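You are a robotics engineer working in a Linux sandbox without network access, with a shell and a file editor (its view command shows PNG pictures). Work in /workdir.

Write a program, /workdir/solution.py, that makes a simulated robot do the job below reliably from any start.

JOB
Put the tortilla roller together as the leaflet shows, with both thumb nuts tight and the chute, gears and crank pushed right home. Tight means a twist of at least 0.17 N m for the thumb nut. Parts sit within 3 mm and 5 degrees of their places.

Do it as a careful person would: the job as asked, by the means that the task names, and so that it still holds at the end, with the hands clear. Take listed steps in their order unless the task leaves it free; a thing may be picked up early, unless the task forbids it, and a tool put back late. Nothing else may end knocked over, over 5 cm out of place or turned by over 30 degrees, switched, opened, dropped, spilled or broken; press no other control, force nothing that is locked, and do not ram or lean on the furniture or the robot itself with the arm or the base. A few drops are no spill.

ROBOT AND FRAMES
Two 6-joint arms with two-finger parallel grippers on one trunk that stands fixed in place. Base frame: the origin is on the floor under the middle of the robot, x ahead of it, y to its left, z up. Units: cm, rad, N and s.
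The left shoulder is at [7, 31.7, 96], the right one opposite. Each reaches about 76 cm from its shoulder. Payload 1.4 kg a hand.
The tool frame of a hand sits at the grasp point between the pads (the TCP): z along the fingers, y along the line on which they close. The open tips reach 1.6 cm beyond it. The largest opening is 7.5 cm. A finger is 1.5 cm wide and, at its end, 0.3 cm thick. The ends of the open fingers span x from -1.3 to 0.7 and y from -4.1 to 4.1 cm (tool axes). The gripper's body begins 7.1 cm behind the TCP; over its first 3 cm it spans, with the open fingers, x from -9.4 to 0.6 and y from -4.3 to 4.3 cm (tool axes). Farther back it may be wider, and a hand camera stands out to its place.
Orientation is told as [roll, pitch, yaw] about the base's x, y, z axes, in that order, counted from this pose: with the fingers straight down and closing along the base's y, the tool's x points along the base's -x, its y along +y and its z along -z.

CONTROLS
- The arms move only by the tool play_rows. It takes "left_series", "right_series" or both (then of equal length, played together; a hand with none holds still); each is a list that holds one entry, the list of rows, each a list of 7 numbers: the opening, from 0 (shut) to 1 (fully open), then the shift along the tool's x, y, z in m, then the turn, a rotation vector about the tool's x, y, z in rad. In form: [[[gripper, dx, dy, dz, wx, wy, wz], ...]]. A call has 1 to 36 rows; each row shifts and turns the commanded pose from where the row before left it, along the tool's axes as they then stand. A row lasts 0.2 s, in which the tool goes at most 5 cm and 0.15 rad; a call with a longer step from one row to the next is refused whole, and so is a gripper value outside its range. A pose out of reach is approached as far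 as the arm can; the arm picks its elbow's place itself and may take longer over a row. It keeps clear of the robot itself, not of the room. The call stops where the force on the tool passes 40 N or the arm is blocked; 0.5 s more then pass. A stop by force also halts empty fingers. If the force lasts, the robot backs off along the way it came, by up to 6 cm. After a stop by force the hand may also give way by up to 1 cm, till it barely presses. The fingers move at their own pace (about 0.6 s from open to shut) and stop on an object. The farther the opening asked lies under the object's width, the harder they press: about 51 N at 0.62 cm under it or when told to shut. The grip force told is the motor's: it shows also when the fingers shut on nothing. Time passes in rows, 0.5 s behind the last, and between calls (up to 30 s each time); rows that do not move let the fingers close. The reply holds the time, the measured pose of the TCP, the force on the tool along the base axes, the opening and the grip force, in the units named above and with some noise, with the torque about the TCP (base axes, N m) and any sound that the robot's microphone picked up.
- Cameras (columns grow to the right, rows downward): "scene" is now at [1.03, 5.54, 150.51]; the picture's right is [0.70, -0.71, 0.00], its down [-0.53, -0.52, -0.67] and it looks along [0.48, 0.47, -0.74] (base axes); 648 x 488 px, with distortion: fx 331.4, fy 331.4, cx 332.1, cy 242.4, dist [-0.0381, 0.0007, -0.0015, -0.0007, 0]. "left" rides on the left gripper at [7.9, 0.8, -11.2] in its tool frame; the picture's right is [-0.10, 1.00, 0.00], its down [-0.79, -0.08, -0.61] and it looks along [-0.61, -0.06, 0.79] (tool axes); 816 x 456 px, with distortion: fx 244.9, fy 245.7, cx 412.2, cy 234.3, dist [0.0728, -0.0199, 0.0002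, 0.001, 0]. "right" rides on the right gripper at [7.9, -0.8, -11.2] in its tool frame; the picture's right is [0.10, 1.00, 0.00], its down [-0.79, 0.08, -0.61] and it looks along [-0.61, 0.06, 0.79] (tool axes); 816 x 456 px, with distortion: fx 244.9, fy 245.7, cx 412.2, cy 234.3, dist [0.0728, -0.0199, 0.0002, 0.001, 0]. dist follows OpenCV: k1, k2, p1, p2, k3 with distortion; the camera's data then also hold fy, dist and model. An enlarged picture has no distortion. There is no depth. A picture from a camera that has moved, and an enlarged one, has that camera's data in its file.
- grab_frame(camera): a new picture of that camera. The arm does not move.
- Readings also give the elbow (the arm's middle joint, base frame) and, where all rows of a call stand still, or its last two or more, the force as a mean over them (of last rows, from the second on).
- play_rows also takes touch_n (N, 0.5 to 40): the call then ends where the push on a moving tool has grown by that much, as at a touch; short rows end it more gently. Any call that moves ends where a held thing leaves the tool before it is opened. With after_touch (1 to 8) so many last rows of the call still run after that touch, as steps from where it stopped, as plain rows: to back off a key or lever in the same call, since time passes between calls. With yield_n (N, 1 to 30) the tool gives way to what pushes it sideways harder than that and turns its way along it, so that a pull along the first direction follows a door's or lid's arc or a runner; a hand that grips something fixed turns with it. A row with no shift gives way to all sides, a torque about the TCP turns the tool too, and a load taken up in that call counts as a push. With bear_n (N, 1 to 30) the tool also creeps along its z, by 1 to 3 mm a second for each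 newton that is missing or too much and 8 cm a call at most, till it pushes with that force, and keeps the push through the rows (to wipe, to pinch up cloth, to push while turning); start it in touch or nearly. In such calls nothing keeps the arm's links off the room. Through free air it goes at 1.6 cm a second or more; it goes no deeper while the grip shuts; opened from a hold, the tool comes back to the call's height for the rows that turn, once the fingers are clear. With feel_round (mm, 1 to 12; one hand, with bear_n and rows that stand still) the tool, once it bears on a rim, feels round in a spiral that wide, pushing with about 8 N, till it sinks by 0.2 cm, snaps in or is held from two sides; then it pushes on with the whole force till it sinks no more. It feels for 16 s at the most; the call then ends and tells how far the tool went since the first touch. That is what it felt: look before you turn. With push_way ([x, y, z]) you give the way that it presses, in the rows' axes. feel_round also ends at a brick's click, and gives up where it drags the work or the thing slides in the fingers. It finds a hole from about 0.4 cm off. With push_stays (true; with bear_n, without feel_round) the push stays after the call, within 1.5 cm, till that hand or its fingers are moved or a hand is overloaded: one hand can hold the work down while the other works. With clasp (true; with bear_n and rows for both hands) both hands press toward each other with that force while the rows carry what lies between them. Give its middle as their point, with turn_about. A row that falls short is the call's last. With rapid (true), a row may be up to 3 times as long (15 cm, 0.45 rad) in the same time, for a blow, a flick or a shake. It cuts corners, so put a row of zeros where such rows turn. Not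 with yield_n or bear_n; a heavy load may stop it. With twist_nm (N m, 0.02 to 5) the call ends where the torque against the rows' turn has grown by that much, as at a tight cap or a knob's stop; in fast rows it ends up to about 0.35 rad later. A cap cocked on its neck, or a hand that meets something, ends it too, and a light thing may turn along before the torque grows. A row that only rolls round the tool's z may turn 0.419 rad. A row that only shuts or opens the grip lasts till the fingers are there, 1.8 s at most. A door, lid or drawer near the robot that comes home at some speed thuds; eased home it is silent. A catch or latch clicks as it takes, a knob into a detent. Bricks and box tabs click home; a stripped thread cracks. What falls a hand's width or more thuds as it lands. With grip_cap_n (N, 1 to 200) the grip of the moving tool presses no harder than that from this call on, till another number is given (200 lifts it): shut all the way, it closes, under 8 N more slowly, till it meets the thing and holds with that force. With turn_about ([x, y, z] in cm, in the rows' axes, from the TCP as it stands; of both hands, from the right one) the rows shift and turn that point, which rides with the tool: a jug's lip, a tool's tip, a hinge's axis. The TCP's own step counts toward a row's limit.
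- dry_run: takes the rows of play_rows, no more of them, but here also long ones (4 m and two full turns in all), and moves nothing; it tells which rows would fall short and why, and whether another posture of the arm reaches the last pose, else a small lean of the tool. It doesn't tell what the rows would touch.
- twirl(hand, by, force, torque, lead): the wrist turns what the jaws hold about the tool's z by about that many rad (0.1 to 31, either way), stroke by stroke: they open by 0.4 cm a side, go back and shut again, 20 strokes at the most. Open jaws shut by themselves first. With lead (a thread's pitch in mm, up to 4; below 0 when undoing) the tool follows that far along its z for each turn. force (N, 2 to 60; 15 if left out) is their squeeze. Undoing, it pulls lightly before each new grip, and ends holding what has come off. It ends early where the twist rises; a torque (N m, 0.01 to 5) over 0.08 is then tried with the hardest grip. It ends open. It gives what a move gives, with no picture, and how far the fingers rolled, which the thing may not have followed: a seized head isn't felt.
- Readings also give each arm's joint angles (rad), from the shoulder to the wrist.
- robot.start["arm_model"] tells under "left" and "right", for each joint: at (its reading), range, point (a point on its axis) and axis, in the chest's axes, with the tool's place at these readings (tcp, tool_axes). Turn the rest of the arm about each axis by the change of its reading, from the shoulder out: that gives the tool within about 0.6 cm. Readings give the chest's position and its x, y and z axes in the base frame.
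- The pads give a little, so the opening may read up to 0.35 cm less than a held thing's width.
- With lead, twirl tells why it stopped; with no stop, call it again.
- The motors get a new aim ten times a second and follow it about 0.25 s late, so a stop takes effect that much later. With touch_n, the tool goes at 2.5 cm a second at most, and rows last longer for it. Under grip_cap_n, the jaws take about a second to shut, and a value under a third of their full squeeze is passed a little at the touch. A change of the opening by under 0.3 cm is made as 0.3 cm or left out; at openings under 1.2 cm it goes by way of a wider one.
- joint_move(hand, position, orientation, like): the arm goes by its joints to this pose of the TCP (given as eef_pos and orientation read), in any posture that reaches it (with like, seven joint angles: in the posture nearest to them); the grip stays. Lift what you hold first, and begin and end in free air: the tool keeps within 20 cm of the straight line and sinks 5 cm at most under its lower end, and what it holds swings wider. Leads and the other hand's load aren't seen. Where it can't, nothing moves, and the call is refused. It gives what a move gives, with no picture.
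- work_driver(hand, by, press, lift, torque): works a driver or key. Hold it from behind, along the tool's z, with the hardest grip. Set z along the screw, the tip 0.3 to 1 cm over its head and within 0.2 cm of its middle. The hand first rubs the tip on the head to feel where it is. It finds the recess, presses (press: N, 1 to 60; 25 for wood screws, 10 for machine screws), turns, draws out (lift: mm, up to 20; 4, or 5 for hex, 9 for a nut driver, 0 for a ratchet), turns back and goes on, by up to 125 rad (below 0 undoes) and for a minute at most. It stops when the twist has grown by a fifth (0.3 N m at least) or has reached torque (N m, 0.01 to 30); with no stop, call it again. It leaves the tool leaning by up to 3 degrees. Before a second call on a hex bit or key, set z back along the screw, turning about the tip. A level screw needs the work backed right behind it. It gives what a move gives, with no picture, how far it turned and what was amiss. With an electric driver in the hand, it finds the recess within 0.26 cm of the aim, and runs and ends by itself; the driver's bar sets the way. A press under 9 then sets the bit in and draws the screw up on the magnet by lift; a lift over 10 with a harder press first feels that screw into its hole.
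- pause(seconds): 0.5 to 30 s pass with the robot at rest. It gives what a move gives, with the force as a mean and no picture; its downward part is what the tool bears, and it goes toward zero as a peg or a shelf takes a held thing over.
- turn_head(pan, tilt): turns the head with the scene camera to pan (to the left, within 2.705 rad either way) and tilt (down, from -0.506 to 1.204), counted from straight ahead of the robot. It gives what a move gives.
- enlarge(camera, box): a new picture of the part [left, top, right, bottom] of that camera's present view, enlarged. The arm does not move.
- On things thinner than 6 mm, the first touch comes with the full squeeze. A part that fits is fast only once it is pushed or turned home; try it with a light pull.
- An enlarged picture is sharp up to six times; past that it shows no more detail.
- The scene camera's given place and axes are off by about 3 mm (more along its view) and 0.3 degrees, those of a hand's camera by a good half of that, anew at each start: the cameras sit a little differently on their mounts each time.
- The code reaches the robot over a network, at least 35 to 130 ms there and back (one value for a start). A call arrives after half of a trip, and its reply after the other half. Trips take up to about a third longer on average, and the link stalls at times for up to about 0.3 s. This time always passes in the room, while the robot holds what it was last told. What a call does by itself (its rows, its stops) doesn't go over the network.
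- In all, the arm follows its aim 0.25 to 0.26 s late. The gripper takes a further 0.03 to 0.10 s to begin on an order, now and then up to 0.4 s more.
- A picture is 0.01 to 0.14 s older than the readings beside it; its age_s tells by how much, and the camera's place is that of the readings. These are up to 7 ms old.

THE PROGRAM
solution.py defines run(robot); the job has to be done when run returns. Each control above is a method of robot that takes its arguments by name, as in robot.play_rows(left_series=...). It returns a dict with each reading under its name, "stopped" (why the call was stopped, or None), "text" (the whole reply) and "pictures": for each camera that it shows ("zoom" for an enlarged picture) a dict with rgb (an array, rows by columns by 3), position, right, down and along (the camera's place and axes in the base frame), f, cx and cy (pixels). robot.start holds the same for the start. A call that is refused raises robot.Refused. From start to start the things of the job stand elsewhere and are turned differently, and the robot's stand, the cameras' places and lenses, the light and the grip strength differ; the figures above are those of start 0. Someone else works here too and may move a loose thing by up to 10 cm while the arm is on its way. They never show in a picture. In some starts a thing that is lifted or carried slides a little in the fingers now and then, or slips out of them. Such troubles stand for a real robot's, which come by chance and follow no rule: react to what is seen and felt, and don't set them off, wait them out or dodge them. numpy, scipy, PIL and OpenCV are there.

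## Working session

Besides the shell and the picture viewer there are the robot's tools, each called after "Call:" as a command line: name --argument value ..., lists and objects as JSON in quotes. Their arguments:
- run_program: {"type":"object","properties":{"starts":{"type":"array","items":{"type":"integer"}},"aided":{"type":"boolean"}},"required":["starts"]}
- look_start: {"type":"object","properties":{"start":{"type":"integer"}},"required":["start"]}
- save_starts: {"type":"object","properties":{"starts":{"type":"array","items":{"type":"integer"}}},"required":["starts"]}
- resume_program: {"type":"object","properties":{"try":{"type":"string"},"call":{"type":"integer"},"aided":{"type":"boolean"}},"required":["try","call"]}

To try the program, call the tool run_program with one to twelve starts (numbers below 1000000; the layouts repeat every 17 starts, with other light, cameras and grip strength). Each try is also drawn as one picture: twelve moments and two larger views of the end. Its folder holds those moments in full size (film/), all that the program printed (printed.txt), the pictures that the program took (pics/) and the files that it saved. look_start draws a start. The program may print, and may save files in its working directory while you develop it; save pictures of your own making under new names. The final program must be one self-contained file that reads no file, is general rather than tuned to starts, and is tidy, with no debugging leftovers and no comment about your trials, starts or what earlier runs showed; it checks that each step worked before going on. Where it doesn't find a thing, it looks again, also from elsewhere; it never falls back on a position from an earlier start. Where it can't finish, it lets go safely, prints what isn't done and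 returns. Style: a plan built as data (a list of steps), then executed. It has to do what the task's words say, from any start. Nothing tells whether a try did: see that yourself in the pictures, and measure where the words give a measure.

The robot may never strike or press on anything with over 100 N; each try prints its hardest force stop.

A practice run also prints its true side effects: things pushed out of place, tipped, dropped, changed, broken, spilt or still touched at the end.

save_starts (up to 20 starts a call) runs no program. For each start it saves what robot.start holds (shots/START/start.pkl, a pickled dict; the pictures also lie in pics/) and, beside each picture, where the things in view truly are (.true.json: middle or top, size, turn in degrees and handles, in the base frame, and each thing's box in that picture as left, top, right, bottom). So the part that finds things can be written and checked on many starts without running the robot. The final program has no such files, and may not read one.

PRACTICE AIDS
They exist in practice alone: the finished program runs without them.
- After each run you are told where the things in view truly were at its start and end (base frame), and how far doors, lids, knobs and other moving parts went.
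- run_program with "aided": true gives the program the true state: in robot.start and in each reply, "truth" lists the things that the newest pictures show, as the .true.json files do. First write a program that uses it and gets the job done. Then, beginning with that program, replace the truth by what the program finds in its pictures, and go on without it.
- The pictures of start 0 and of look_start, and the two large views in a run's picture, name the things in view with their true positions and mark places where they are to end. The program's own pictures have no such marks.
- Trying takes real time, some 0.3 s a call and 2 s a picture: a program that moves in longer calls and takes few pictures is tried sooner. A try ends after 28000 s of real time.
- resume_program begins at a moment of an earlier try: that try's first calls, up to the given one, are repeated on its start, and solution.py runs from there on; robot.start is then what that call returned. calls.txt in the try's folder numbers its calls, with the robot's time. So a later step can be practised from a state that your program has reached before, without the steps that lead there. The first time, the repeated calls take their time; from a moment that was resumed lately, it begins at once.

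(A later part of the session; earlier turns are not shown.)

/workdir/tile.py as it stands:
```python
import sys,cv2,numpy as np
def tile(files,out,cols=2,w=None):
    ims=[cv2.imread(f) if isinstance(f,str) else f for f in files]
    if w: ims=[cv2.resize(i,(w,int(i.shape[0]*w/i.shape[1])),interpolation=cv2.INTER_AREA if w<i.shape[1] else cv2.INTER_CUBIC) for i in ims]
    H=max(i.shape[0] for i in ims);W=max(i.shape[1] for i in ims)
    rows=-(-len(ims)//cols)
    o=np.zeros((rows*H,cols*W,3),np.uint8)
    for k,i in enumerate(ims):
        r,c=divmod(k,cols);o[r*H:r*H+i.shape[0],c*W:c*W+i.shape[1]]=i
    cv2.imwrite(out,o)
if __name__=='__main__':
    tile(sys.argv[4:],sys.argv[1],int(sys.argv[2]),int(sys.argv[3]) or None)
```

Call:
run_program --starts '[0,1,2,3,4,5,6,7,8]' --aided true

```text
start 0: the program ran to its end; ended at 9 s after 11 calls; force stops 0; side effects: none; picture: runs/022_start0/film.png
truly, at the start (base frame, cm): tortilla chute middle [56.9, 28.0, 76.9], turned -2.0 degrees; plain roller middle [34.5, 63.0, 76.0], turned -49.0 degrees; forming roller middle [15.4, 55.9, 76.8], turned -50.0 degrees; bearing bar middle [42.0, 15.5, 75.0], turned 128.0 degrees; bearing bar middle [36.5, 24.8, 75.0], turned -122.0 degrees; roller gear middle [4.3, 59.4, 76.8], turned -58.0 degrees; roller gear middle [10.9, 49.5, 76.8], turned -111.0 degrees; roller crank middle [48.9, 10.8, 75.1], turned -66.0 degrees; dough hopper middle [74.9, 17.6, 77.9], turned -40.0 degrees; thumb nut middle [32.4, 48.1, 74.8], turned 31.0 degrees; thumb nut middle [25.5, 29.7, 74.8], turned -120.0 degrees; drying board middle [15.1, 55.9, 74.7], turned -50.0 degrees
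truly, at the end (base frame, cm): tortilla chute middle [56.9, 28.0, 76.9], turned -2.0 degrees; plain roller middle [34.5, 63.0, 76.0], turned -49.0 degrees; forming roller middle [15.4, 55.9, 76.8], turned -50.0 degrees; bearing bar middle [42.0, 15.5, 75.0], turned 128.0 degrees; bearing bar middle [36.5, 24.8, 75.0], turned -122.0 degrees; roller gear middle [4.3, 59.4, 76.8], turned -58.0 degrees; roller gear middle [10.9, 49.5, 76.8], turned -111.0 degrees; roller crank middle [48.9, 10.8, 75.1], turned -66.0 degrees; dough hopper middle [74.9, 17.6, 77.9], turned -40.0 degrees; thumb nut middle [32.4, 48.1, 74.8], turned 31.0 degrees; thumb nut middle [25.5, 29.7, 74.8], turned -120.0 degrees; drying board middle [15.1, 55.9, 74.7], turned -50.0 degrees
   fit#1 frame m=0.78 n=982 d=[ 0.2  -0.03 -0.39] [ 0.   0.1 -0.2] 0.1s
[42.997 40.798 74.   ] -44.719986711341036 [array([1.2 , 0.24]), array([ 0. , -0.4])]

start 1: the program ran to its end; ended at 9 s after 11 calls; force stops 0; side effects: none; picture: runs/022_start1/film.png
truly, at the start (base frame, cm): tortilla chute middle [59.4, -10.7, 76.9], turned -92.0 degrees; plain roller middle [64.6, 35.9, 76.8], turned -87.0 degrees; forming roller middle [57.4, 35.1, 76.8], turned -87.0 degrees; bearing bar middle [69.0, 6.9, 75.0], turned -161.0 degrees; bearing bar middle [36.7, 12.9, 75.0], turned -118.0 degrees; roller gear middle [47.0, 42.5, 76.8], turned -55.0 degrees; roller gear middle [36.5, 26.2, 76.0], turned -37.0 degrees; roller crank middle [38.6, -25.3, 75.1], turned -92.0 degrees; dough hopper middle [54.3, -29.0, 77.9], turned -119.0 degrees; thumb nut middle [37.8, 6.0, 74.8], turned -88.0 degrees; thumb nut middle [41.1, -8.3, 74.8], turned 109.0 degrees; drying board middle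 [57.2, 35.3, 74.7], turned -87.0 degrees
truly, at the end (base frame, cm): tortilla chute middle [59.4, -10.7, 76.9], turned -92.0 degrees; plain roller middle [64.6, 35.9, 76.8], turned -87.0 degrees; forming roller middle [57.4, 35.1, 76.8], turned -87.0 degrees; bearing bar middle [69.0, 6.9, 75.0], turned -161.0 degrees; bearing bar middle [36.7, 12.9, 75.0], turned -118.0 degrees; roller gear middle [47.0, 42.5, 76.8], turned -55.0 degrees; roller gear middle [36.5, 26.2, 76.0], turned -37.0 degrees; roller crank middle [38.6, -25.3, 75.1], turned -92.0 degrees; dough hopper middle [54.3, -29.0, 77.9], turned -119.0 degrees; thumb nut middle [37.8, 6.0, 74.8], turned -88.0 degrees; thumb nut middle [41.1, -8.3, 74.8], turned 109.0 degrees; drying board middle [57.2, 35.3, 74.7], turned -87.0 degrees
   fit#1 frame m=0.81 n=980 d=[-0.18 -0.17  0.13] [-0.2 -0.2 -0.2] 0.1s
[55.025  7.741 74.   ] -89.7515186438238 [array([ 0.6, -0.1]), array([ 0. , -0.4])]

start 2: the program ran to its end; ended at 9 s after 11 calls; force stops 0; side effects: none; picture: runs/022_start2/film.png
truly, at the start (base frame, cm): tortilla chute middle [53.6, -9.5, 76.9], turned 94.0 degrees; plain roller middle [65.6, 35.8, 76.0], turned -77.0 degrees; forming roller middle [43.8, 34.6, 76.8], turned -84.0 degrees; bearing bar middle [41.7, -3.7, 75.0], turned -5.0 degrees; bearing bar middle [44.9, -33.2, 75.0], turned -145.0 degrees; roller gear middle [35.8, 50.7, 76.1], turned 1.0 degrees; roller gear middle [35.5, 39.8, 76.8], turned -19.0 degrees; roller crank middle [38.2, -17.8, 75.1], turned -98.0 degrees; dough hopper middle [65.8, -27.7, 77.9], turned 169.0 degrees; thumb nut middle [39.8, 18.6, 74.8], turned 95.0 degrees; thumb nut middle [40.8, 5.1, 74.8],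 turned 139.0 degrees; drying board middle [43.5, 34.8, 74.7], turned -84.0 degrees
truly, at the end (base frame, cm): tortilla chute middle [53.6, -9.5, 76.9], turned 94.0 degrees; plain roller middle [65.6, 35.8, 76.0], turned -77.0 degrees; forming roller middle [43.8, 34.6, 76.8], turned -84.0 degrees; bearing bar middle [41.7, -3.7, 75.0], turned -5.0 degrees; bearing bar middle [44.9, -33.2, 75.0], turned -145.0 degrees; roller gear middle [35.8, 50.7, 76.1], turned 1.0 degrees; roller gear middle [35.5, 39.8, 76.8], turned -19.0 degrees; roller crank middle [38.2, -17.8, 75.1], turned -98.0 degrees; dough hopper middle [65.8, -27.7, 77.9], turned 169.0 degrees; thumb nut middle [39.8, 18.6, 74.8], turned 95.0 degrees; thumb nut middle [40.8, 5.1, 74.8], turned 139.0 degrees; drying board middle [43.5, 34.8, 74.7], turned -84.0 degrees
   fit#1 frame m=0.81 n=934 d=[ 0.24 -0.07 -0.24] [ 0.3  0.  -0.4] 0.1s
[53.949  8.28  74.   ] -89.95562353437457 [array([ 0.6, -0.1]), array([ 0. , -0.4])]

start 3: the program ran to its end; ended at 9 s after 11 calls; force stops 0; side effects: none; picture: runs/022_start3/film.png
truly, at the start (base frame, cm): tortilla chute middle [56.3, -21.6, 76.9], turned -89.0 degrees; plain roller middle [52.9, 30.1, 76.8], turned -83.0 degrees; forming roller middle [45.8, 28.7, 76.8], turned -83.0 degrees; bearing bar middle [40.6, 8.6, 75.0], turned -54.0 degrees; bearing bar middle [40.0, -21.2, 75.0], turned -73.0 degrees; roller gear middle [30.3, 35.6, 74.8], turned 23.0 degrees; roller gear middle [39.4, 22.6, 76.8], turned 160.0 degrees; roller crank middle [41.5, -35.9, 75.1], turned -75.0 degrees; dough hopper middle [73.1, -33.2, 77.9], turned 78.0 degrees; thumb nut middle [37.2, 1.0, 74.8], turned -127.0 degrees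; thumb nut middle [39.3, -3.6, 74.8], turned 91.0 degrees; drying board middle [45.6, 28.8, 74.7], turned -83.0 degrees
truly, at the end (base frame, cm): tortilla chute middle [56.3, -21.6, 76.9], turned -89.0 degrees; plain roller middle [52.9, 30.1, 76.8], turned -83.0 degrees; forming roller middle [45.8, 28.7, 76.8], turned -83.0 degrees; bearing bar middle [40.6, 8.6, 75.0], turned -54.0 degrees; bearing bar middle [40.0, -21.2, 75.0], turned -73.0 degrees; roller gear middle [30.3, 35.6, 74.8], turned 23.0 degrees; roller gear middle [39.4, 22.6, 76.8], turned 160.0 degrees; roller crank middle [41.5, -35.9, 75.1], turned -75.0 degrees; dough hopper middle [73.1, -33.2, 77.9], turned 78.0 degrees; thumb nut middle [37.2, 1.0, 74.8], turned -127.0 degrees; thumb nut middle [39.3, -3.6, 74.8], turned 91.0 degrees; drying board middle [45.6, 28.8, 74.7], turned -83.0 degrees
   fit#1 frame m=0.76 n=985 d=[-0.16 -0.12  0.06] [ 0.1  0.1 -0.1] 0.1s
[54.692 -1.752 74.   ] -89.8504490531623 [array([ 0.3, -0.4]), array([-0.3, -0.1])]

start 4: the program ran to its end; ended at 9 s after 11 calls; force stops 0; side effects: none; picture: runs/022_start4/film.png
truly, at the start (base frame, cm): tortilla chute middle [57.0, -10.9, 76.9], turned -78.0 degrees; plain roller middle [60.1, 36.4, 76.8], turned -77.0 degrees; forming roller middle [53.2, 34.3, 76.8], turned -77.0 degrees; bearing bar middle [35.6, 17.8, 75.0], turned -171.0 degrees; bearing bar middle [37.9, -11.1, 75.0], turned 47.0 degrees; roller gear middle [44.2, 52.5, 76.1], turned -1.0 degrees; roller gear middle [45.5, 34.9, 76.8], turned 70.0 degrees; roller crank middle [40.3, -20.3, 75.1], turned -81.0 degrees; dough hopper middle [62.4, -29.6, 77.9], turned 179.0 degrees; thumb nut middle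 [37.2, 6.4, 74.8], turned -78.0 degrees; thumb nut middle [38.1, 2.0, 74.8], turned -18.0 degrees; drying board middle [52.9, 34.5, 74.7], turned -77.0 degrees
truly, at the end (base frame, cm): tortilla chute middle [57.0, -10.9, 76.9], turned -78.0 degrees; plain roller middle [60.1, 36.4, 76.8], turned -77.0 degrees; forming roller middle [53.2, 34.3, 76.8], turned -77.0 degrees; bearing bar middle [35.6, 17.8, 75.0], turned -171.0 degrees; bearing bar middle [37.9, -11.1, 75.0], turned 47.0 degrees; roller gear middle [44.2, 52.5, 76.1], turned -1.0 degrees; roller gear middle [45.5, 34.9, 76.8], turned 70.0 degrees; roller crank middle [40.3, -20.3, 75.1], turned -81.0 degrees; dough hopper middle [62.4, -29.6, 77.9], turned 179.0 degrees; thumb nut middle [37.2, 6.4, 74.8], turned -78.0 degrees; thumb nut middle [38.1, 2.0, 74.8], turned -18.0 degrees; drying board middle [52.9, 34.5, 74.7], turned -77.0 degrees
   fit#1 frame m=0.80 n=931 d=[-0.37 -0.14  0.33] [ 0.1 -0.   0.1] 0.1s
[54.797  8.096 74.   ] -90.20827671850877 [array([ 0.6, -0.1]), array([ 0. , -0.4])]

start 5: the program ran to its end; ended at 9 s after 11 calls; force stops 0; side effects: none; picture: runs/022_start5/film.png
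truly, at the start (base frame, cm): tortilla chute middle [55.2, -9.3, 76.9], turned -94.0 degrees; plain roller middle [66.0, 24.9, 76.0], turned -129.0 degrees; forming roller middle [51.2, 35.3, 76.8], turned -90.0 degrees; bearing bar middle [35.1, 3.1, 75.0], turned -5.0 degrees; bearing bar middle [41.8, 15.0, 75.1], turned -89.0 degrees; roller gear middle [43.8, 39.0, 76.8], turned -90.0 degrees; roller gear middle [43.4, 34.8, 76.8], turned 19.0 degrees; roller crank middle [37.7, -11.2, 75.1], turned -60.0 degrees; dough hopper middle [56.7, -30.6, 77.9], turned 86.0 degrees; thumb nut middle [36.9, 28.2, 74.8], turned 66.0 degrees; thumb nut middle [49.5, 20.2, 74.8], turned 58.0 degrees; drying board middle [51.0, 35.5, 74.7], turned -90.0 degrees
truly, at the end (base frame, cm): tortilla chute middle [55.2, -9.3, 76.9], turned -94.0 degrees; plain roller middle [66.0, 24.9, 76.0], turned -129.0 degrees; forming roller middle [51.2, 35.3, 76.8], turned -90.0 degrees; bearing bar middle [35.1, 3.1, 75.0], turned -5.0 degrees; bearing bar middle [41.8, 15.0, 75.1], turned -89.0 degrees; roller gear middle [43.8, 39.0, 76.8], turned -90.0 degrees; roller gear middle [43.4, 34.8, 76.8], turned 19.0 degrees; roller crank middle [37.7, -11.2, 75.1], turned -60.0 degrees; dough hopper middle [56.7, -30.6, 77.9], turned 86.0 degrees; thumb nut middle [36.9, 28.2, 74.8], turned 66.0 degrees; thumb nut middle [49.5, 20.2, 74.8], turned 58.0 degrees; drying board middle [51.0, 35.5, 74.7], turned -90.0 degrees
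   fit#1 frame m=0.81 n=979 d=[-0.38 -0.14  0.3 ] [ 0.  -0.   0.3] 0.1s
[55.004  7.993 74.   ] -90.47714387329953 [array([ 0.6, -0.1]), array([ 0. , -0.4])]

start 6: the program ran to its end; ended at 9 s after 11 calls; force stops 0; side effects: none; picture: runs/022_start6/film.png
truly, at the start (base frame, cm): tortilla chute middle [57.4, -18.9, 76.9], turned 64.0 degrees; plain roller middle [66.6, 30.7, 76.8], turned -87.0 degrees; forming roller middle [59.4, 29.8, 76.8], turned -87.0 degrees; bearing bar middle [36.7, -9.7, 75.0], turned -93.0 degrees; bearing bar middle [38.0, 20.9, 75.0], turned 53.0 degrees; roller gear middle [51.8, 33.1, 76.8], turned -87.0 degrees; roller gear middle [52.2, 26.2, 76.8], turned -87.0 degrees; roller crank middle [38.8, -19.1, 75.1], turned -97.0 degrees; dough hopper middle [41.9, -37.2, 77.9], turned -180.0 degrees; thumb nut middle [37.0, 2.7, 74.8], turned 35.0 degrees; thumb nut middle [36.0, -5.2, 74.8], turned -46.0 degrees; drying board middle [59.2, 30.0, 74.7], turned -87.0 degrees
truly, at the end (base frame, cm): tortilla chute middle [57.4, -18.9, 76.9], turned 64.0 degrees; plain roller middle [66.6, 30.7, 76.8], turned -87.0 degrees; forming roller middle [59.4, 29.8, 76.8], turned -87.0 degrees; bearing bar middle [36.7, -9.7, 75.0], turned -93.0 degrees; bearing bar middle [38.0, 20.9, 75.0], turned 53.0 degrees; roller gear middle [51.8, 33.1, 76.8], turned -87.0 degrees; roller gear middle [52.2, 26.2, 76.8], turned -87.0 degrees; roller crank middle [38.8, -19.1, 75.1], turned -97.0 degrees; dough hopper middle [41.9, -37.2, 77.9], turned -180.0 degrees; thumb nut middle [37.0, 2.7, 74.8], turned 35.0 degrees; thumb nut middle [36.0, -5.2, 74.8], turned -46.0 degrees
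   fit#1 frame m=0.78 n=987 d=[ 0.27 -0.   -0.33] [-0.2  0.2  0.1] 0.1s
[54.235  2.513 74.   ] -90.05054996888256 [array([ 0.6 , -0.66]), array([-0.3, -0.4])]

start 7: the program ran to its end; ended at 9 s after 11 calls; force stops 0; side effects: none; picture: runs/022_start7/film.png
truly, at the start (base frame, cm): tortilla chute middle [55.4, -14.8, 76.9], turned -94.0 degrees; plain roller middle [75.9, 40.2, 76.0], turned 111.0 degrees; forming roller middle [56.0, 29.6, 76.8], turned -77.0 degrees; bearing bar middle [36.9, 15.2, 75.0], turned 140.0 degrees; bearing bar middle [42.8, -12.0, 75.0], turned -34.0 degrees; roller gear middle [36.4, 28.0, 76.0], turned 69.0 degrees; roller gear middle [49.6, 24.7, 76.8], turned -77.0 degrees; roller crank middle [42.7, -30.2, 75.1], turned -77.0 degrees; dough hopper middle [58.2, -32.9, 77.9], turned 78.0 degrees; thumb nut middle [41.6, 4.8, 74.8], turned -101.0 degrees; thumb nut middle [38.6, -0.6, 74.8], turned -127.0 degrees; drying board middle [55.8, 29.7, 74.7], turned -77.0 degrees
truly, at the end (base frame, cm): tortilla chute middle [55.4, -14.8, 76.9], turned -94.0 degrees; plain roller middle [75.9, 40.2, 76.0], turned 111.0 degrees; forming roller middle [56.0, 29.6, 76.8], turned -77.0 degrees; bearing bar middle [36.9, 15.2, 75.0], turned 140.0 degrees; bearing bar middle [42.8, -12.0, 75.0], turned -34.0 degrees; roller gear middle [36.4, 28.0, 76.0], turned 69.0 degrees; roller gear middle [49.6, 24.7, 76.8], turned -77.0 degrees; roller crank middle [42.7, -30.2, 75.1], turned -77.0 degrees; dough hopper middle [58.2, -32.9, 77.9], turned 78.0 degrees; thumb nut middle [41.6, 4.8, 74.8], turned -101.0 degrees; thumb nut middle [38.6, -0.6, 74.8], turned -127.0 degrees
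   fit#1 frame m=0.76 n=977 d=[-0.34 -0.13  0.2 ] [ 0.2 -0.2  0.3] 0.1s
[54.658  3.549 74.   ] -89.94195940792987 [array([ 0.6, -0.4]), array([-0.3, -0.4])]

start 8: the program ran to its end; ended at 9 s after 11 calls; force stops 0; side effects: none; picture: runs/022_start8/film.png
truly, at the start (base frame, cm): tortilla chute middle [59.6, -10.2, 76.9], turned 124.0 degrees; plain roller middle [71.1, 27.2, 76.0], turned 83.0 degrees; forming roller middle [51.5, 32.5, 76.8], turned -79.0 degrees; bearing bar middle [33.3, 6.2, 75.0], turned 153.0 degrees; bearing bar middle [43.1, -0.7, 75.0], turned 45.0 degrees; roller gear middle [43.6, 34.7, 76.8], turned -79.0 degrees; roller gear middle [45.8, 22.3, 76.8], turned 105.0 degrees; roller crank middle [42.3, -9.4, 75.1], turned -84.0 degrees; dough hopper middle [58.2, -30.5, 77.9], turned -136.0 degrees; thumb nut middle [34.9, 13.5, 74.8], turned 149.0 degrees; thumb nut middle [40.9, 6.8, 74.8], turned -167.0 degrees; drying board middle [51.3, 32.6, 74.7], turned -79.0 degrees
truly, at the end (base frame, cm): tortilla chute middle [59.6, -10.2, 76.9], turned 124.0 degrees; plain roller middle [71.1, 27.2, 76.0], turned 83.0 degrees; forming roller middle [51.5, 32.5, 76.8], turned -79.0 degrees; bearing bar middle [33.3, 6.2, 75.0], turned 153.0 degrees; bearing bar middle [43.1, -0.7, 75.0], turned 45.0 degrees; roller gear middle [43.6, 34.7, 76.8], turned -79.0 degrees; roller gear middle [45.8, 22.3, 76.8], turned 105.0 degrees; roller crank middle [42.3, -9.4, 75.1], turned -84.0 degrees; dough hopper middle [58.2, -30.5, 77.9], turned -136.0 degrees; thumb nut middle [34.9, 13.5, 74.8], turned 149.0 degrees; thumb nut middle [40.9, 6.8, 74.8], turned -167.0 degrees; drying board middle [51.3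, 32.6, 74.7], turned -79.0 degrees
   fit#1 frame m=0.81 n=982 d=[ 0.21 -0.02 -0.46] [0.3 0.  0.3] 0.1s
[54.328  8.244 74.   ] -90.25397307325203 [array([ 0.6, -0.1]), array([ 0. , -0.4])]
```

Call:
run_program --starts '[9,10,11,12,13,14,15,16]' --aided true

```text
start 9: the program ran to its end; ended at 9 s after 11 calls; force stops 0; side effects: none; picture: runs/023_start9/film.png
truly, at the start (base frame, cm): tortilla chute middle [62.7, -9.8, 76.9], turned -173.0 degrees; plain roller middle [56.3, 40.9, 76.8], turned -89.0 degrees; forming roller middle [49.6, 34.6, 76.8], turned -88.0 degrees; bearing bar middle [37.8, 2.6, 75.0], turned 57.0 degrees; bearing bar middle [36.1, -23.7, 75.0], turned -48.0 degrees; roller gear middle [34.9, 45.1, 76.0], turned 76.0 degrees; roller gear middle [42.3, 31.1, 76.8], turned -88.0 degrees; roller crank middle [37.2, -14.0, 75.1], turned -74.0 degrees; dough hopper middle [61.6, -28.9, 77.9], turned 106.0 degrees; thumb nut middle [39.0, 19.8, 74.8], turned 134.0 degrees; thumb nut middle [40.7, 12.3, 74.8], turned 152.0 degrees; drying board middle [49.4, 34.8, 74.7], turned -88.0 degrees
truly, at the end (base frame, cm): tortilla chute middle [62.7, -9.8, 76.9], turned -173.0 degrees; plain roller middle [56.3, 40.9, 76.8], turned -89.0 degrees; forming roller middle [49.6, 34.6, 76.8], turned -88.0 degrees; bearing bar middle [37.8, 2.6, 75.0], turned 57.0 degrees; bearing bar middle [36.1, -23.7, 75.0], turned -48.0 degrees; roller gear middle [34.9, 45.1, 76.0], turned 76.0 degrees; roller gear middle [42.3, 31.1, 76.8], turned -88.0 degrees; roller crank middle [37.2, -14.0, 75.1], turned -74.0 degrees; dough hopper middle [61.6, -28.9, 77.9], turned 106.0 degrees; thumb nut middle [39.0,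 19.8, 74.8], turned 134.0 degrees; thumb nut middle [40.7, 12.3, 74.8], turned 152.0 degrees; drying board middle [49.4, 34.8, 74.7], turned -88.0 degrees
   fit#1 frame m=0.80 n=934 d=[ 0.63  0.01 -1.05] [-0.  -0.   0.1] 0.1s
[54.225  8.092 74.   ] -90.26994642163356 [array([ 0.6, -0.1]), array([ 0. , -0.4])]

start 10: the program ran to its end; ended at 8 s after 11 calls; force stops 0; side effects: none; picture: runs/023_start10/film.png
truly, at the start (base frame, cm): tortilla chute middle [57.5, -11.4, 76.9], turned -79.0 degrees; plain roller middle [69.9, 33.0, 76.0], turned -102.0 degrees; forming roller middle [44.8, 36.7, 76.8], turned -80.0 degrees; bearing bar middle [32.3, -1.8, 75.0], turned 171.0 degrees; bearing bar middle [38.1, -3.6, 75.0], turned 170.0 degrees; roller gear middle [37.1, 36.8, 76.8], turned -90.0 degrees; roller gear middle [38.0, 32.2, 76.8], turned -80.0 degrees; roller crank middle [40.8, -20.4, 75.1], turned -61.0 degrees; dough hopper middle [57.9, -28.5, 77.9], turned 87.0 degrees; thumb nut middle [36.5, 14.5, 74.8], turned 12.0 degrees; thumb nut middle [37.5, 4.4, 74.8], turned 103.0 degrees; drying board middle [44.5, 36.8, 74.7], turned -80.0 degrees
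truly, at the end (base frame, cm): tortilla chute middle [57.5, -11.4, 76.9], turned -79.0 degrees; plain roller middle [69.9, 33.0, 76.0], turned -102.0 degrees; forming roller middle [44.8, 36.7, 76.8], turned -80.0 degrees; bearing bar middle [32.3, -1.8, 75.0], turned 171.0 degrees; bearing bar middle [38.1, -3.6, 75.0], turned 170.0 degrees; roller gear middle [37.1, 36.8, 76.8], turned -90.0 degrees; roller gear middle [38.0, 32.2, 76.8], turned -80.0 degrees; roller crank middle [40.8, -20.4, 75.1], turned -61.0 degrees; dough hopper middle [57.9, -28.5, 77.9], turned 87.0 degrees; thumb nut middle [36.5, 14.5, 74.8], turned 12.0 degrees; thumb nut middle [37.5, 4.4, 74.8], turned 103.0 degrees; drying board middle [44.5, 36.8, 74.7], turned -80.0 degrees
   fit#1 frame m=0.77 n=934 d=[ 0.48 -0.14 -0.8 ] [ 0. -0.  0.] 0.1s
[54.256  8.55  74.   ] -89.89658165960864 [array([ 0.6, -0.1]), array([ 0. , -0.4])]

start 11: the program ran to its end; ended at 8 s after 11 calls; force stops 0; side effects: none; picture: runs/023_start11/film.png
truly, at the start (base frame, cm): tortilla chute middle [60.9, -9.0, 76.9], turned 85.0 degrees; plain roller middle [58.6, 39.5, 76.8], turned -82.0 degrees; forming roller middle [51.5, 38.1, 76.8], turned -82.0 degrees; bearing bar middle [46.8, -7.8, 75.0], turned -100.0 degrees; bearing bar middle [36.7, -2.5, 75.0], turned -33.0 degrees; roller gear middle [44.3, 36.1, 76.8], turned -55.0 degrees; roller gear middle [44.1, 30.1, 76.8], turned 170.0 degrees; roller crank middle [43.5, -23.8, 75.1], turned -62.0 degrees; dough hopper middle [63.1, -27.0, 77.9], turned 62.0 degrees; thumb nut middle [45.2, 22.0, 74.8], turned -28.0 degrees; thumb nut middle [36.6, 18.5, 74.8], turned 60.0 degrees; drying board middle [51.2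, 38.3, 74.7], turned -82.0 degrees
truly, at the end (base frame, cm): tortilla chute middle [60.9, -9.0, 76.9], turned 85.0 degrees; plain roller middle [58.6, 39.5, 76.8], turned -82.0 degrees; forming roller middle [51.5, 38.1, 76.8], turned -82.0 degrees; bearing bar middle [46.8, -7.8, 75.0], turned -100.0 degrees; bearing bar middle [36.7, -2.5, 75.0], turned -33.0 degrees; roller gear middle [44.3, 36.1, 76.8], turned -55.0 degrees; roller gear middle [44.1, 30.1, 76.8], turned 170.0 degrees; roller crank middle [43.5, -23.8, 75.1], turned -62.0 degrees; dough hopper middle [63.1, -27.0, 77.9], turned 62.0 degrees; thumb nut middle [45.2, 22.0, 74.8], turned -28.0 degrees; thumb nut middle [36.6, 18.5, 74.8], turned 60.0 degrees; drying board middle [51.2, 38.3, 74.7], turned -82.0 degrees
   fit#1 frame m=0.81 n=981 d=[-0.36 -0.21  0.47] [-0.   0.1  0.1] 0.1s
[54.252  7.776 74.   ] -90.09367885040531 [array([ 0.6, -0.1]), array([ 0. , -0.4])]

start 12: the program ran to its end; ended at 7 s after 11 calls; force stops 0; side effects: none; picture: runs/023_start12/film.png
truly, at the start (base frame, cm): tortilla chute middle [64.8, -1.2, 76.9], turned 89.0 degrees; plain roller middle [58.9, 48.5, 76.8], turned -90.0 degrees; forming roller middle [51.7, 47.9, 76.8], turned -90.0 degrees; bearing bar middle [55.4, 29.5, 75.0], turned 95.0 degrees; bearing bar middle [47.3, -1.8, 75.0], turned -66.0 degrees; roller gear middle [44.3, 51.6, 76.8], turned -90.0 degrees; roller gear middle [38.9, 27.9, 76.1], turned -15.0 degrees; roller crank middle [41.5, -14.5, 75.1], turned -100.0 degrees; dough hopper middle [60.3, -18.0, 77.9], turned 174.0 degrees; thumb nut middle [40.7, 20.3, 74.8], turned 138.0 degrees; thumb nut middle [38.2, 11.9, 74.8], turned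 -59.0 degrees; drying board middle [51.5, 48.1, 74.7], turned -90.0 degrees
truly, at the end (base frame, cm): tortilla chute middle [64.8, -1.2, 76.9], turned 89.0 degrees; plain roller middle [58.9, 48.5, 76.8], turned -90.0 degrees; forming roller middle [51.7, 47.9, 76.8], turned -90.0 degrees; bearing bar middle [55.4, 29.5, 75.0], turned 95.0 degrees; bearing bar middle [47.3, -1.8, 75.0], turned -66.0 degrees; roller gear middle [44.3, 51.6, 76.8], turned -90.0 degrees; roller gear middle [38.9, 27.9, 76.1], turned -15.0 degrees; roller crank middle [41.5, -14.5, 75.1], turned -100.0 degrees; dough hopper middle [60.3, -18.0, 77.9], turned 174.0 degrees; thumb nut middle [40.7, 20.3, 74.8], turned 138.0 degrees; thumb nut middle [38.2, 11.9, 74.8], turned -59.0 degrees; drying board middle [51.5, 48.1, 74.7], turned -90.0 degrees
   fit#1 frame m=0.75 n=1000 d=[-0.08 -0.12 -0.08] [ 0.2 -0.1  0.3] 0.1s
[59.712 18.382 74.   ] -90.09147005704628 [array([ 0.9, -0.1]), array([ 0. , -0.4])]

start 13: the program ran to its end; ended at 8 s after 11 calls; force stops 0; side effects: none; picture: runs/023_start13/film.png
truly, at the start (base frame, cm): tortilla chute middle [69.0, -22.0, 76.9], turned -105.0 degrees; plain roller middle [70.7, 15.9, 76.0], turned -99.0 degrees; forming roller middle [53.2, 23.5, 76.8], turned -90.0 degrees; bearing bar middle [52.0, -14.7, 75.0], turned -99.0 degrees; bearing bar middle [40.8, 4.0, 75.0], turned 175.0 degrees; roller gear middle [45.7, 27.2, 76.8], turned -90.0 degrees; roller gear middle [37.2, 19.1, 76.0], turned 43.0 degrees; roller crank middle [47.6, -27.6, 75.1], turned -58.0 degrees; dough hopper middle [63.1, -39.6, 77.9], turned -178.0 degrees; thumb nut middle [35.3, -4.7, 74.8], turned 74.0 degrees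; thumb nut middle [38.5, -21.3, 74.8], turned 177.0 degrees; drying board middle [52.9, 23.7, 74.7], turned -90.0 degrees
truly, at the end (base frame, cm): tortilla chute middle [69.0, -22.0, 76.9], turned -105.0 degrees; plain roller middle [70.7, 15.9, 76.0], turned -99.0 degrees; forming roller middle [53.2, 23.5, 76.8], turned -90.0 degrees; bearing bar middle [52.0, -14.7, 75.0], turned -99.0 degrees; bearing bar middle [40.8, 4.0, 75.0], turned 175.0 degrees; roller gear middle [45.7, 27.2, 76.8], turned -90.0 degrees; roller gear middle [37.2, 19.1, 76.0], turned 43.0 degrees; roller crank middle [47.6, -27.6, 75.1], turned -58.0 degrees; dough hopper middle [63.1, -39.6, 77.9], turned -178.0 degrees; thumb nut middle [35.3, -4.7, 74.8], turned 74.0 degrees; thumb nut middle [38.5, -21.3, 74.8], turned 177.0 degrees
   fit#1 frame m=0.77 n=983 d=[ 0.23 -0.18 -0.48] [-0.2  0.3  0.1] 0.1s
[53.869 -2.459 74.   ] -90.15885386419527 [array([ 0.3 , -0.66]), array([-0.3, -0.1])]

start 14: the program ran to its end; ended at 8 s after 11 calls; force stops 0; side effects: none; picture: runs/023_start14/film.png
truly, at the start (base frame, cm): tortilla chute middle [57.5, -11.5, 76.9], turned -89.0 degrees; plain roller middle [65.8, 24.5, 76.0], turned 48.0 degrees; forming roller middle [51.2, 35.3, 76.8], turned -90.0 degrees; bearing bar middle [66.2, 0.9, 75.1], turned -152.0 degrees; bearing bar middle [38.7, -6.0, 75.0], turned 148.0 degrees; roller gear middle [43.9, 33.1, 76.8], turned 83.0 degrees; roller gear middle [44.7, 27.1, 76.8], turned 142.0 degrees; roller crank middle [40.1, -23.7, 75.1], turned -112.0 degrees; dough hopper middle [55.5, -29.7, 77.9], turned 80.0 degrees; thumb nut middle [38.1, 18.4, 74.8], turned 39.0 degrees; thumb nut middle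 [34.4, 12.3, 74.8], turned 6.0 degrees; drying board middle [51.0, 35.5, 74.7], turned -90.0 degrees
truly, at the end (base frame, cm): tortilla chute middle [57.5, -11.5, 76.9], turned -89.0 degrees; plain roller middle [65.8, 24.5, 76.0], turned 48.0 degrees; forming roller middle [51.2, 35.3, 76.8], turned -90.0 degrees; bearing bar middle [66.2, 0.9, 75.1], turned -152.0 degrees; bearing bar middle [38.7, -6.0, 75.0], turned 148.0 degrees; roller gear middle [43.9, 33.1, 76.8], turned 83.0 degrees; roller gear middle [44.7, 27.1, 76.8], turned 142.0 degrees; roller crank middle [40.1, -23.7, 75.1], turned -112.0 degrees; dough hopper middle [55.5, -29.7, 77.9], turned 80.0 degrees; thumb nut middle [38.1, 18.4, 74.8], turned 39.0 degrees; thumb nut middle [34.4, 12.3, 74.8], turned 6.0 degrees; drying board middle [51.0, 35.5, 74.7], turned -90.0 degrees
   fit#1 frame m=0.80 n=934 d=[-0.38 -0.14  0.29] [ 0.3 -0.   0.1] 0.1s
[54.76   8.675 74.   ] -89.97101995076525 [array([ 0.6, -0.1]), array([ 0. , -0.4])]

start 15: the program ran to its end; ended at 7 s after 11 calls; force stops 0; side effects: none; picture: runs/023_start15/film.png
truly, at the start (base frame, cm): tortilla chute middle [54.1, -13.3, 76.9], turned 88.0 degrees; plain roller middle [67.2, 27.8, 76.0], turned 85.0 degrees; forming roller middle [49.2, 39.5, 76.8], turned -86.0 degrees; bearing bar middle [49.4, 19.3, 75.0], turned 115.0 degrees; bearing bar middle [41.6, 1.8, 75.0], turned 13.0 degrees; roller gear middle [41.6, 42.7, 76.8], turned -86.0 degrees; roller gear middle [42.0, 35.8, 76.8], turned -86.0 degrees; roller crank middle [39.5, -16.4, 75.1], turned -65.0 degrees; dough hopper middle [58.8, -29.8, 77.9], turned -87.0 degrees; thumb nut middle [38.4, 16.8, 74.8], turned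 139.0 degrees; thumb nut middle [34.2, 6.6, 74.8], turned -12.0 degrees; drying board middle [49.0, 39.7, 74.7], turned -86.0 degrees
truly, at the end (base frame, cm): tortilla chute middle [54.1, -13.3, 76.9], turned 88.0 degrees; plain roller middle [67.2, 27.8, 76.0], turned 85.0 degrees; forming roller middle [49.2, 39.5, 76.8], turned -86.0 degrees; bearing bar middle [49.4, 19.3, 75.0], turned 115.0 degrees; bearing bar middle [41.6, 1.8, 75.0], turned 13.0 degrees; roller gear middle [41.6, 42.7, 76.8], turned -86.0 degrees; roller gear middle [42.0, 35.8, 76.8], turned -86.0 degrees; roller crank middle [39.5, -16.4, 75.1], turned -65.0 degrees; dough hopper middle [58.8, -29.8, 77.9], turned -87.0 degrees; thumb nut middle [38.4, 16.8, 74.8], turned 139.0 degrees; thumb nut middle [34.2, 6.6, 74.8], turned -12.0 degrees; drying board middle [49.0, 39.7, 74.7], turned -86.0 degrees
   fit#1 frame m=0.80 n=982 d=[-0.05 -0.12 -0.07] [-0.1 -0.1 -0.1] 0.1s
[54.555  7.823 74.   ] -89.86704388550281 [array([ 0.6, -0.1]), array([ 0. , -0.4])]

start 16: the program ran to its end; ended at 7 s after 11 calls; force stops 0; side effects: none; picture: runs/023_start16/film.png
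truly, at the start (base frame, cm): tortilla chute middle [55.9, -11.2, 76.9], turned -88.0 degrees; plain roller middle [57.6, 37.2, 76.8], turned -101.0 degrees; forming roller middle [50.5, 38.0, 76.8], turned -101.0 degrees; bearing bar middle [36.7, 5.0, 75.0], turned -28.0 degrees; bearing bar middle [45.1, -29.9, 75.0], turned -25.0 degrees; roller gear middle [42.9, 36.4, 76.8], turned 10.0 degrees; roller gear middle [41.1, 21.0, 76.0], turned 35.0 degrees; roller crank middle [38.2, -14.1, 75.1], turned -82.0 degrees; dough hopper middle [63.2, -30.4, 77.9], turned 94.0 degrees; thumb nut middle [37.7, 12.4, 74.8], turned 52.0 degrees; thumb nut middle [43.5, -5.3, 74.8], turned -38.0 degrees; drying board middle [50.3, 38.3, 74.7], turned -101.0 degrees
truly, at the end (base frame, cm): tortilla chute middle [55.9, -11.2, 76.9], turned -88.0 degrees; plain roller middle [57.6, 37.2, 76.8], turned -101.0 degrees; forming roller middle [50.5, 38.0, 76.8], turned -101.0 degrees; bearing bar middle [36.7, 5.0, 75.0], turned -28.0 degrees; bearing bar middle [45.1, -29.9, 75.0], turned -25.0 degrees; roller gear middle [42.9, 36.4, 76.8], turned 10.0 degrees; roller gear middle [41.1, 21.0, 76.0], turned 35.0 degrees; roller crank middle [38.2, -14.1, 75.1], turned -82.0 degrees; dough hopper middle [63.2, -30.4, 77.9], turned 94.0 degrees; thumb nut middle [37.7, 12.4, 74.8], turned 52.0 degrees; thumb nut middle [43.5, -5.3, 74.8], turned -38.0 degrees; drying board middle [50.3, 38.3, 74.7], turned -101.0 degrees
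   fit#1 frame m=0.77 n=935 d=[-0.12 -0.02  0.02] [ 0.1 -0.1  0.3] 0.1s
[54.894  7.982 74.   ] -90.40663934795747 [array([ 0.6, -0.1]), array([ 0. , -0.4])]
```

```bash
cd /workdir; python tile.py pics/v.png 3 660 $(for k in 0 1 2 3 4 5 6 7 8; do echo runs/022_start$k/map.png; done); python tile.py pics/w.png 3 660 $(for k in 9 10 11 12 13 14 15 16; do echo runs/023_start$k/map.png; done)
```

```text
(no output)
```

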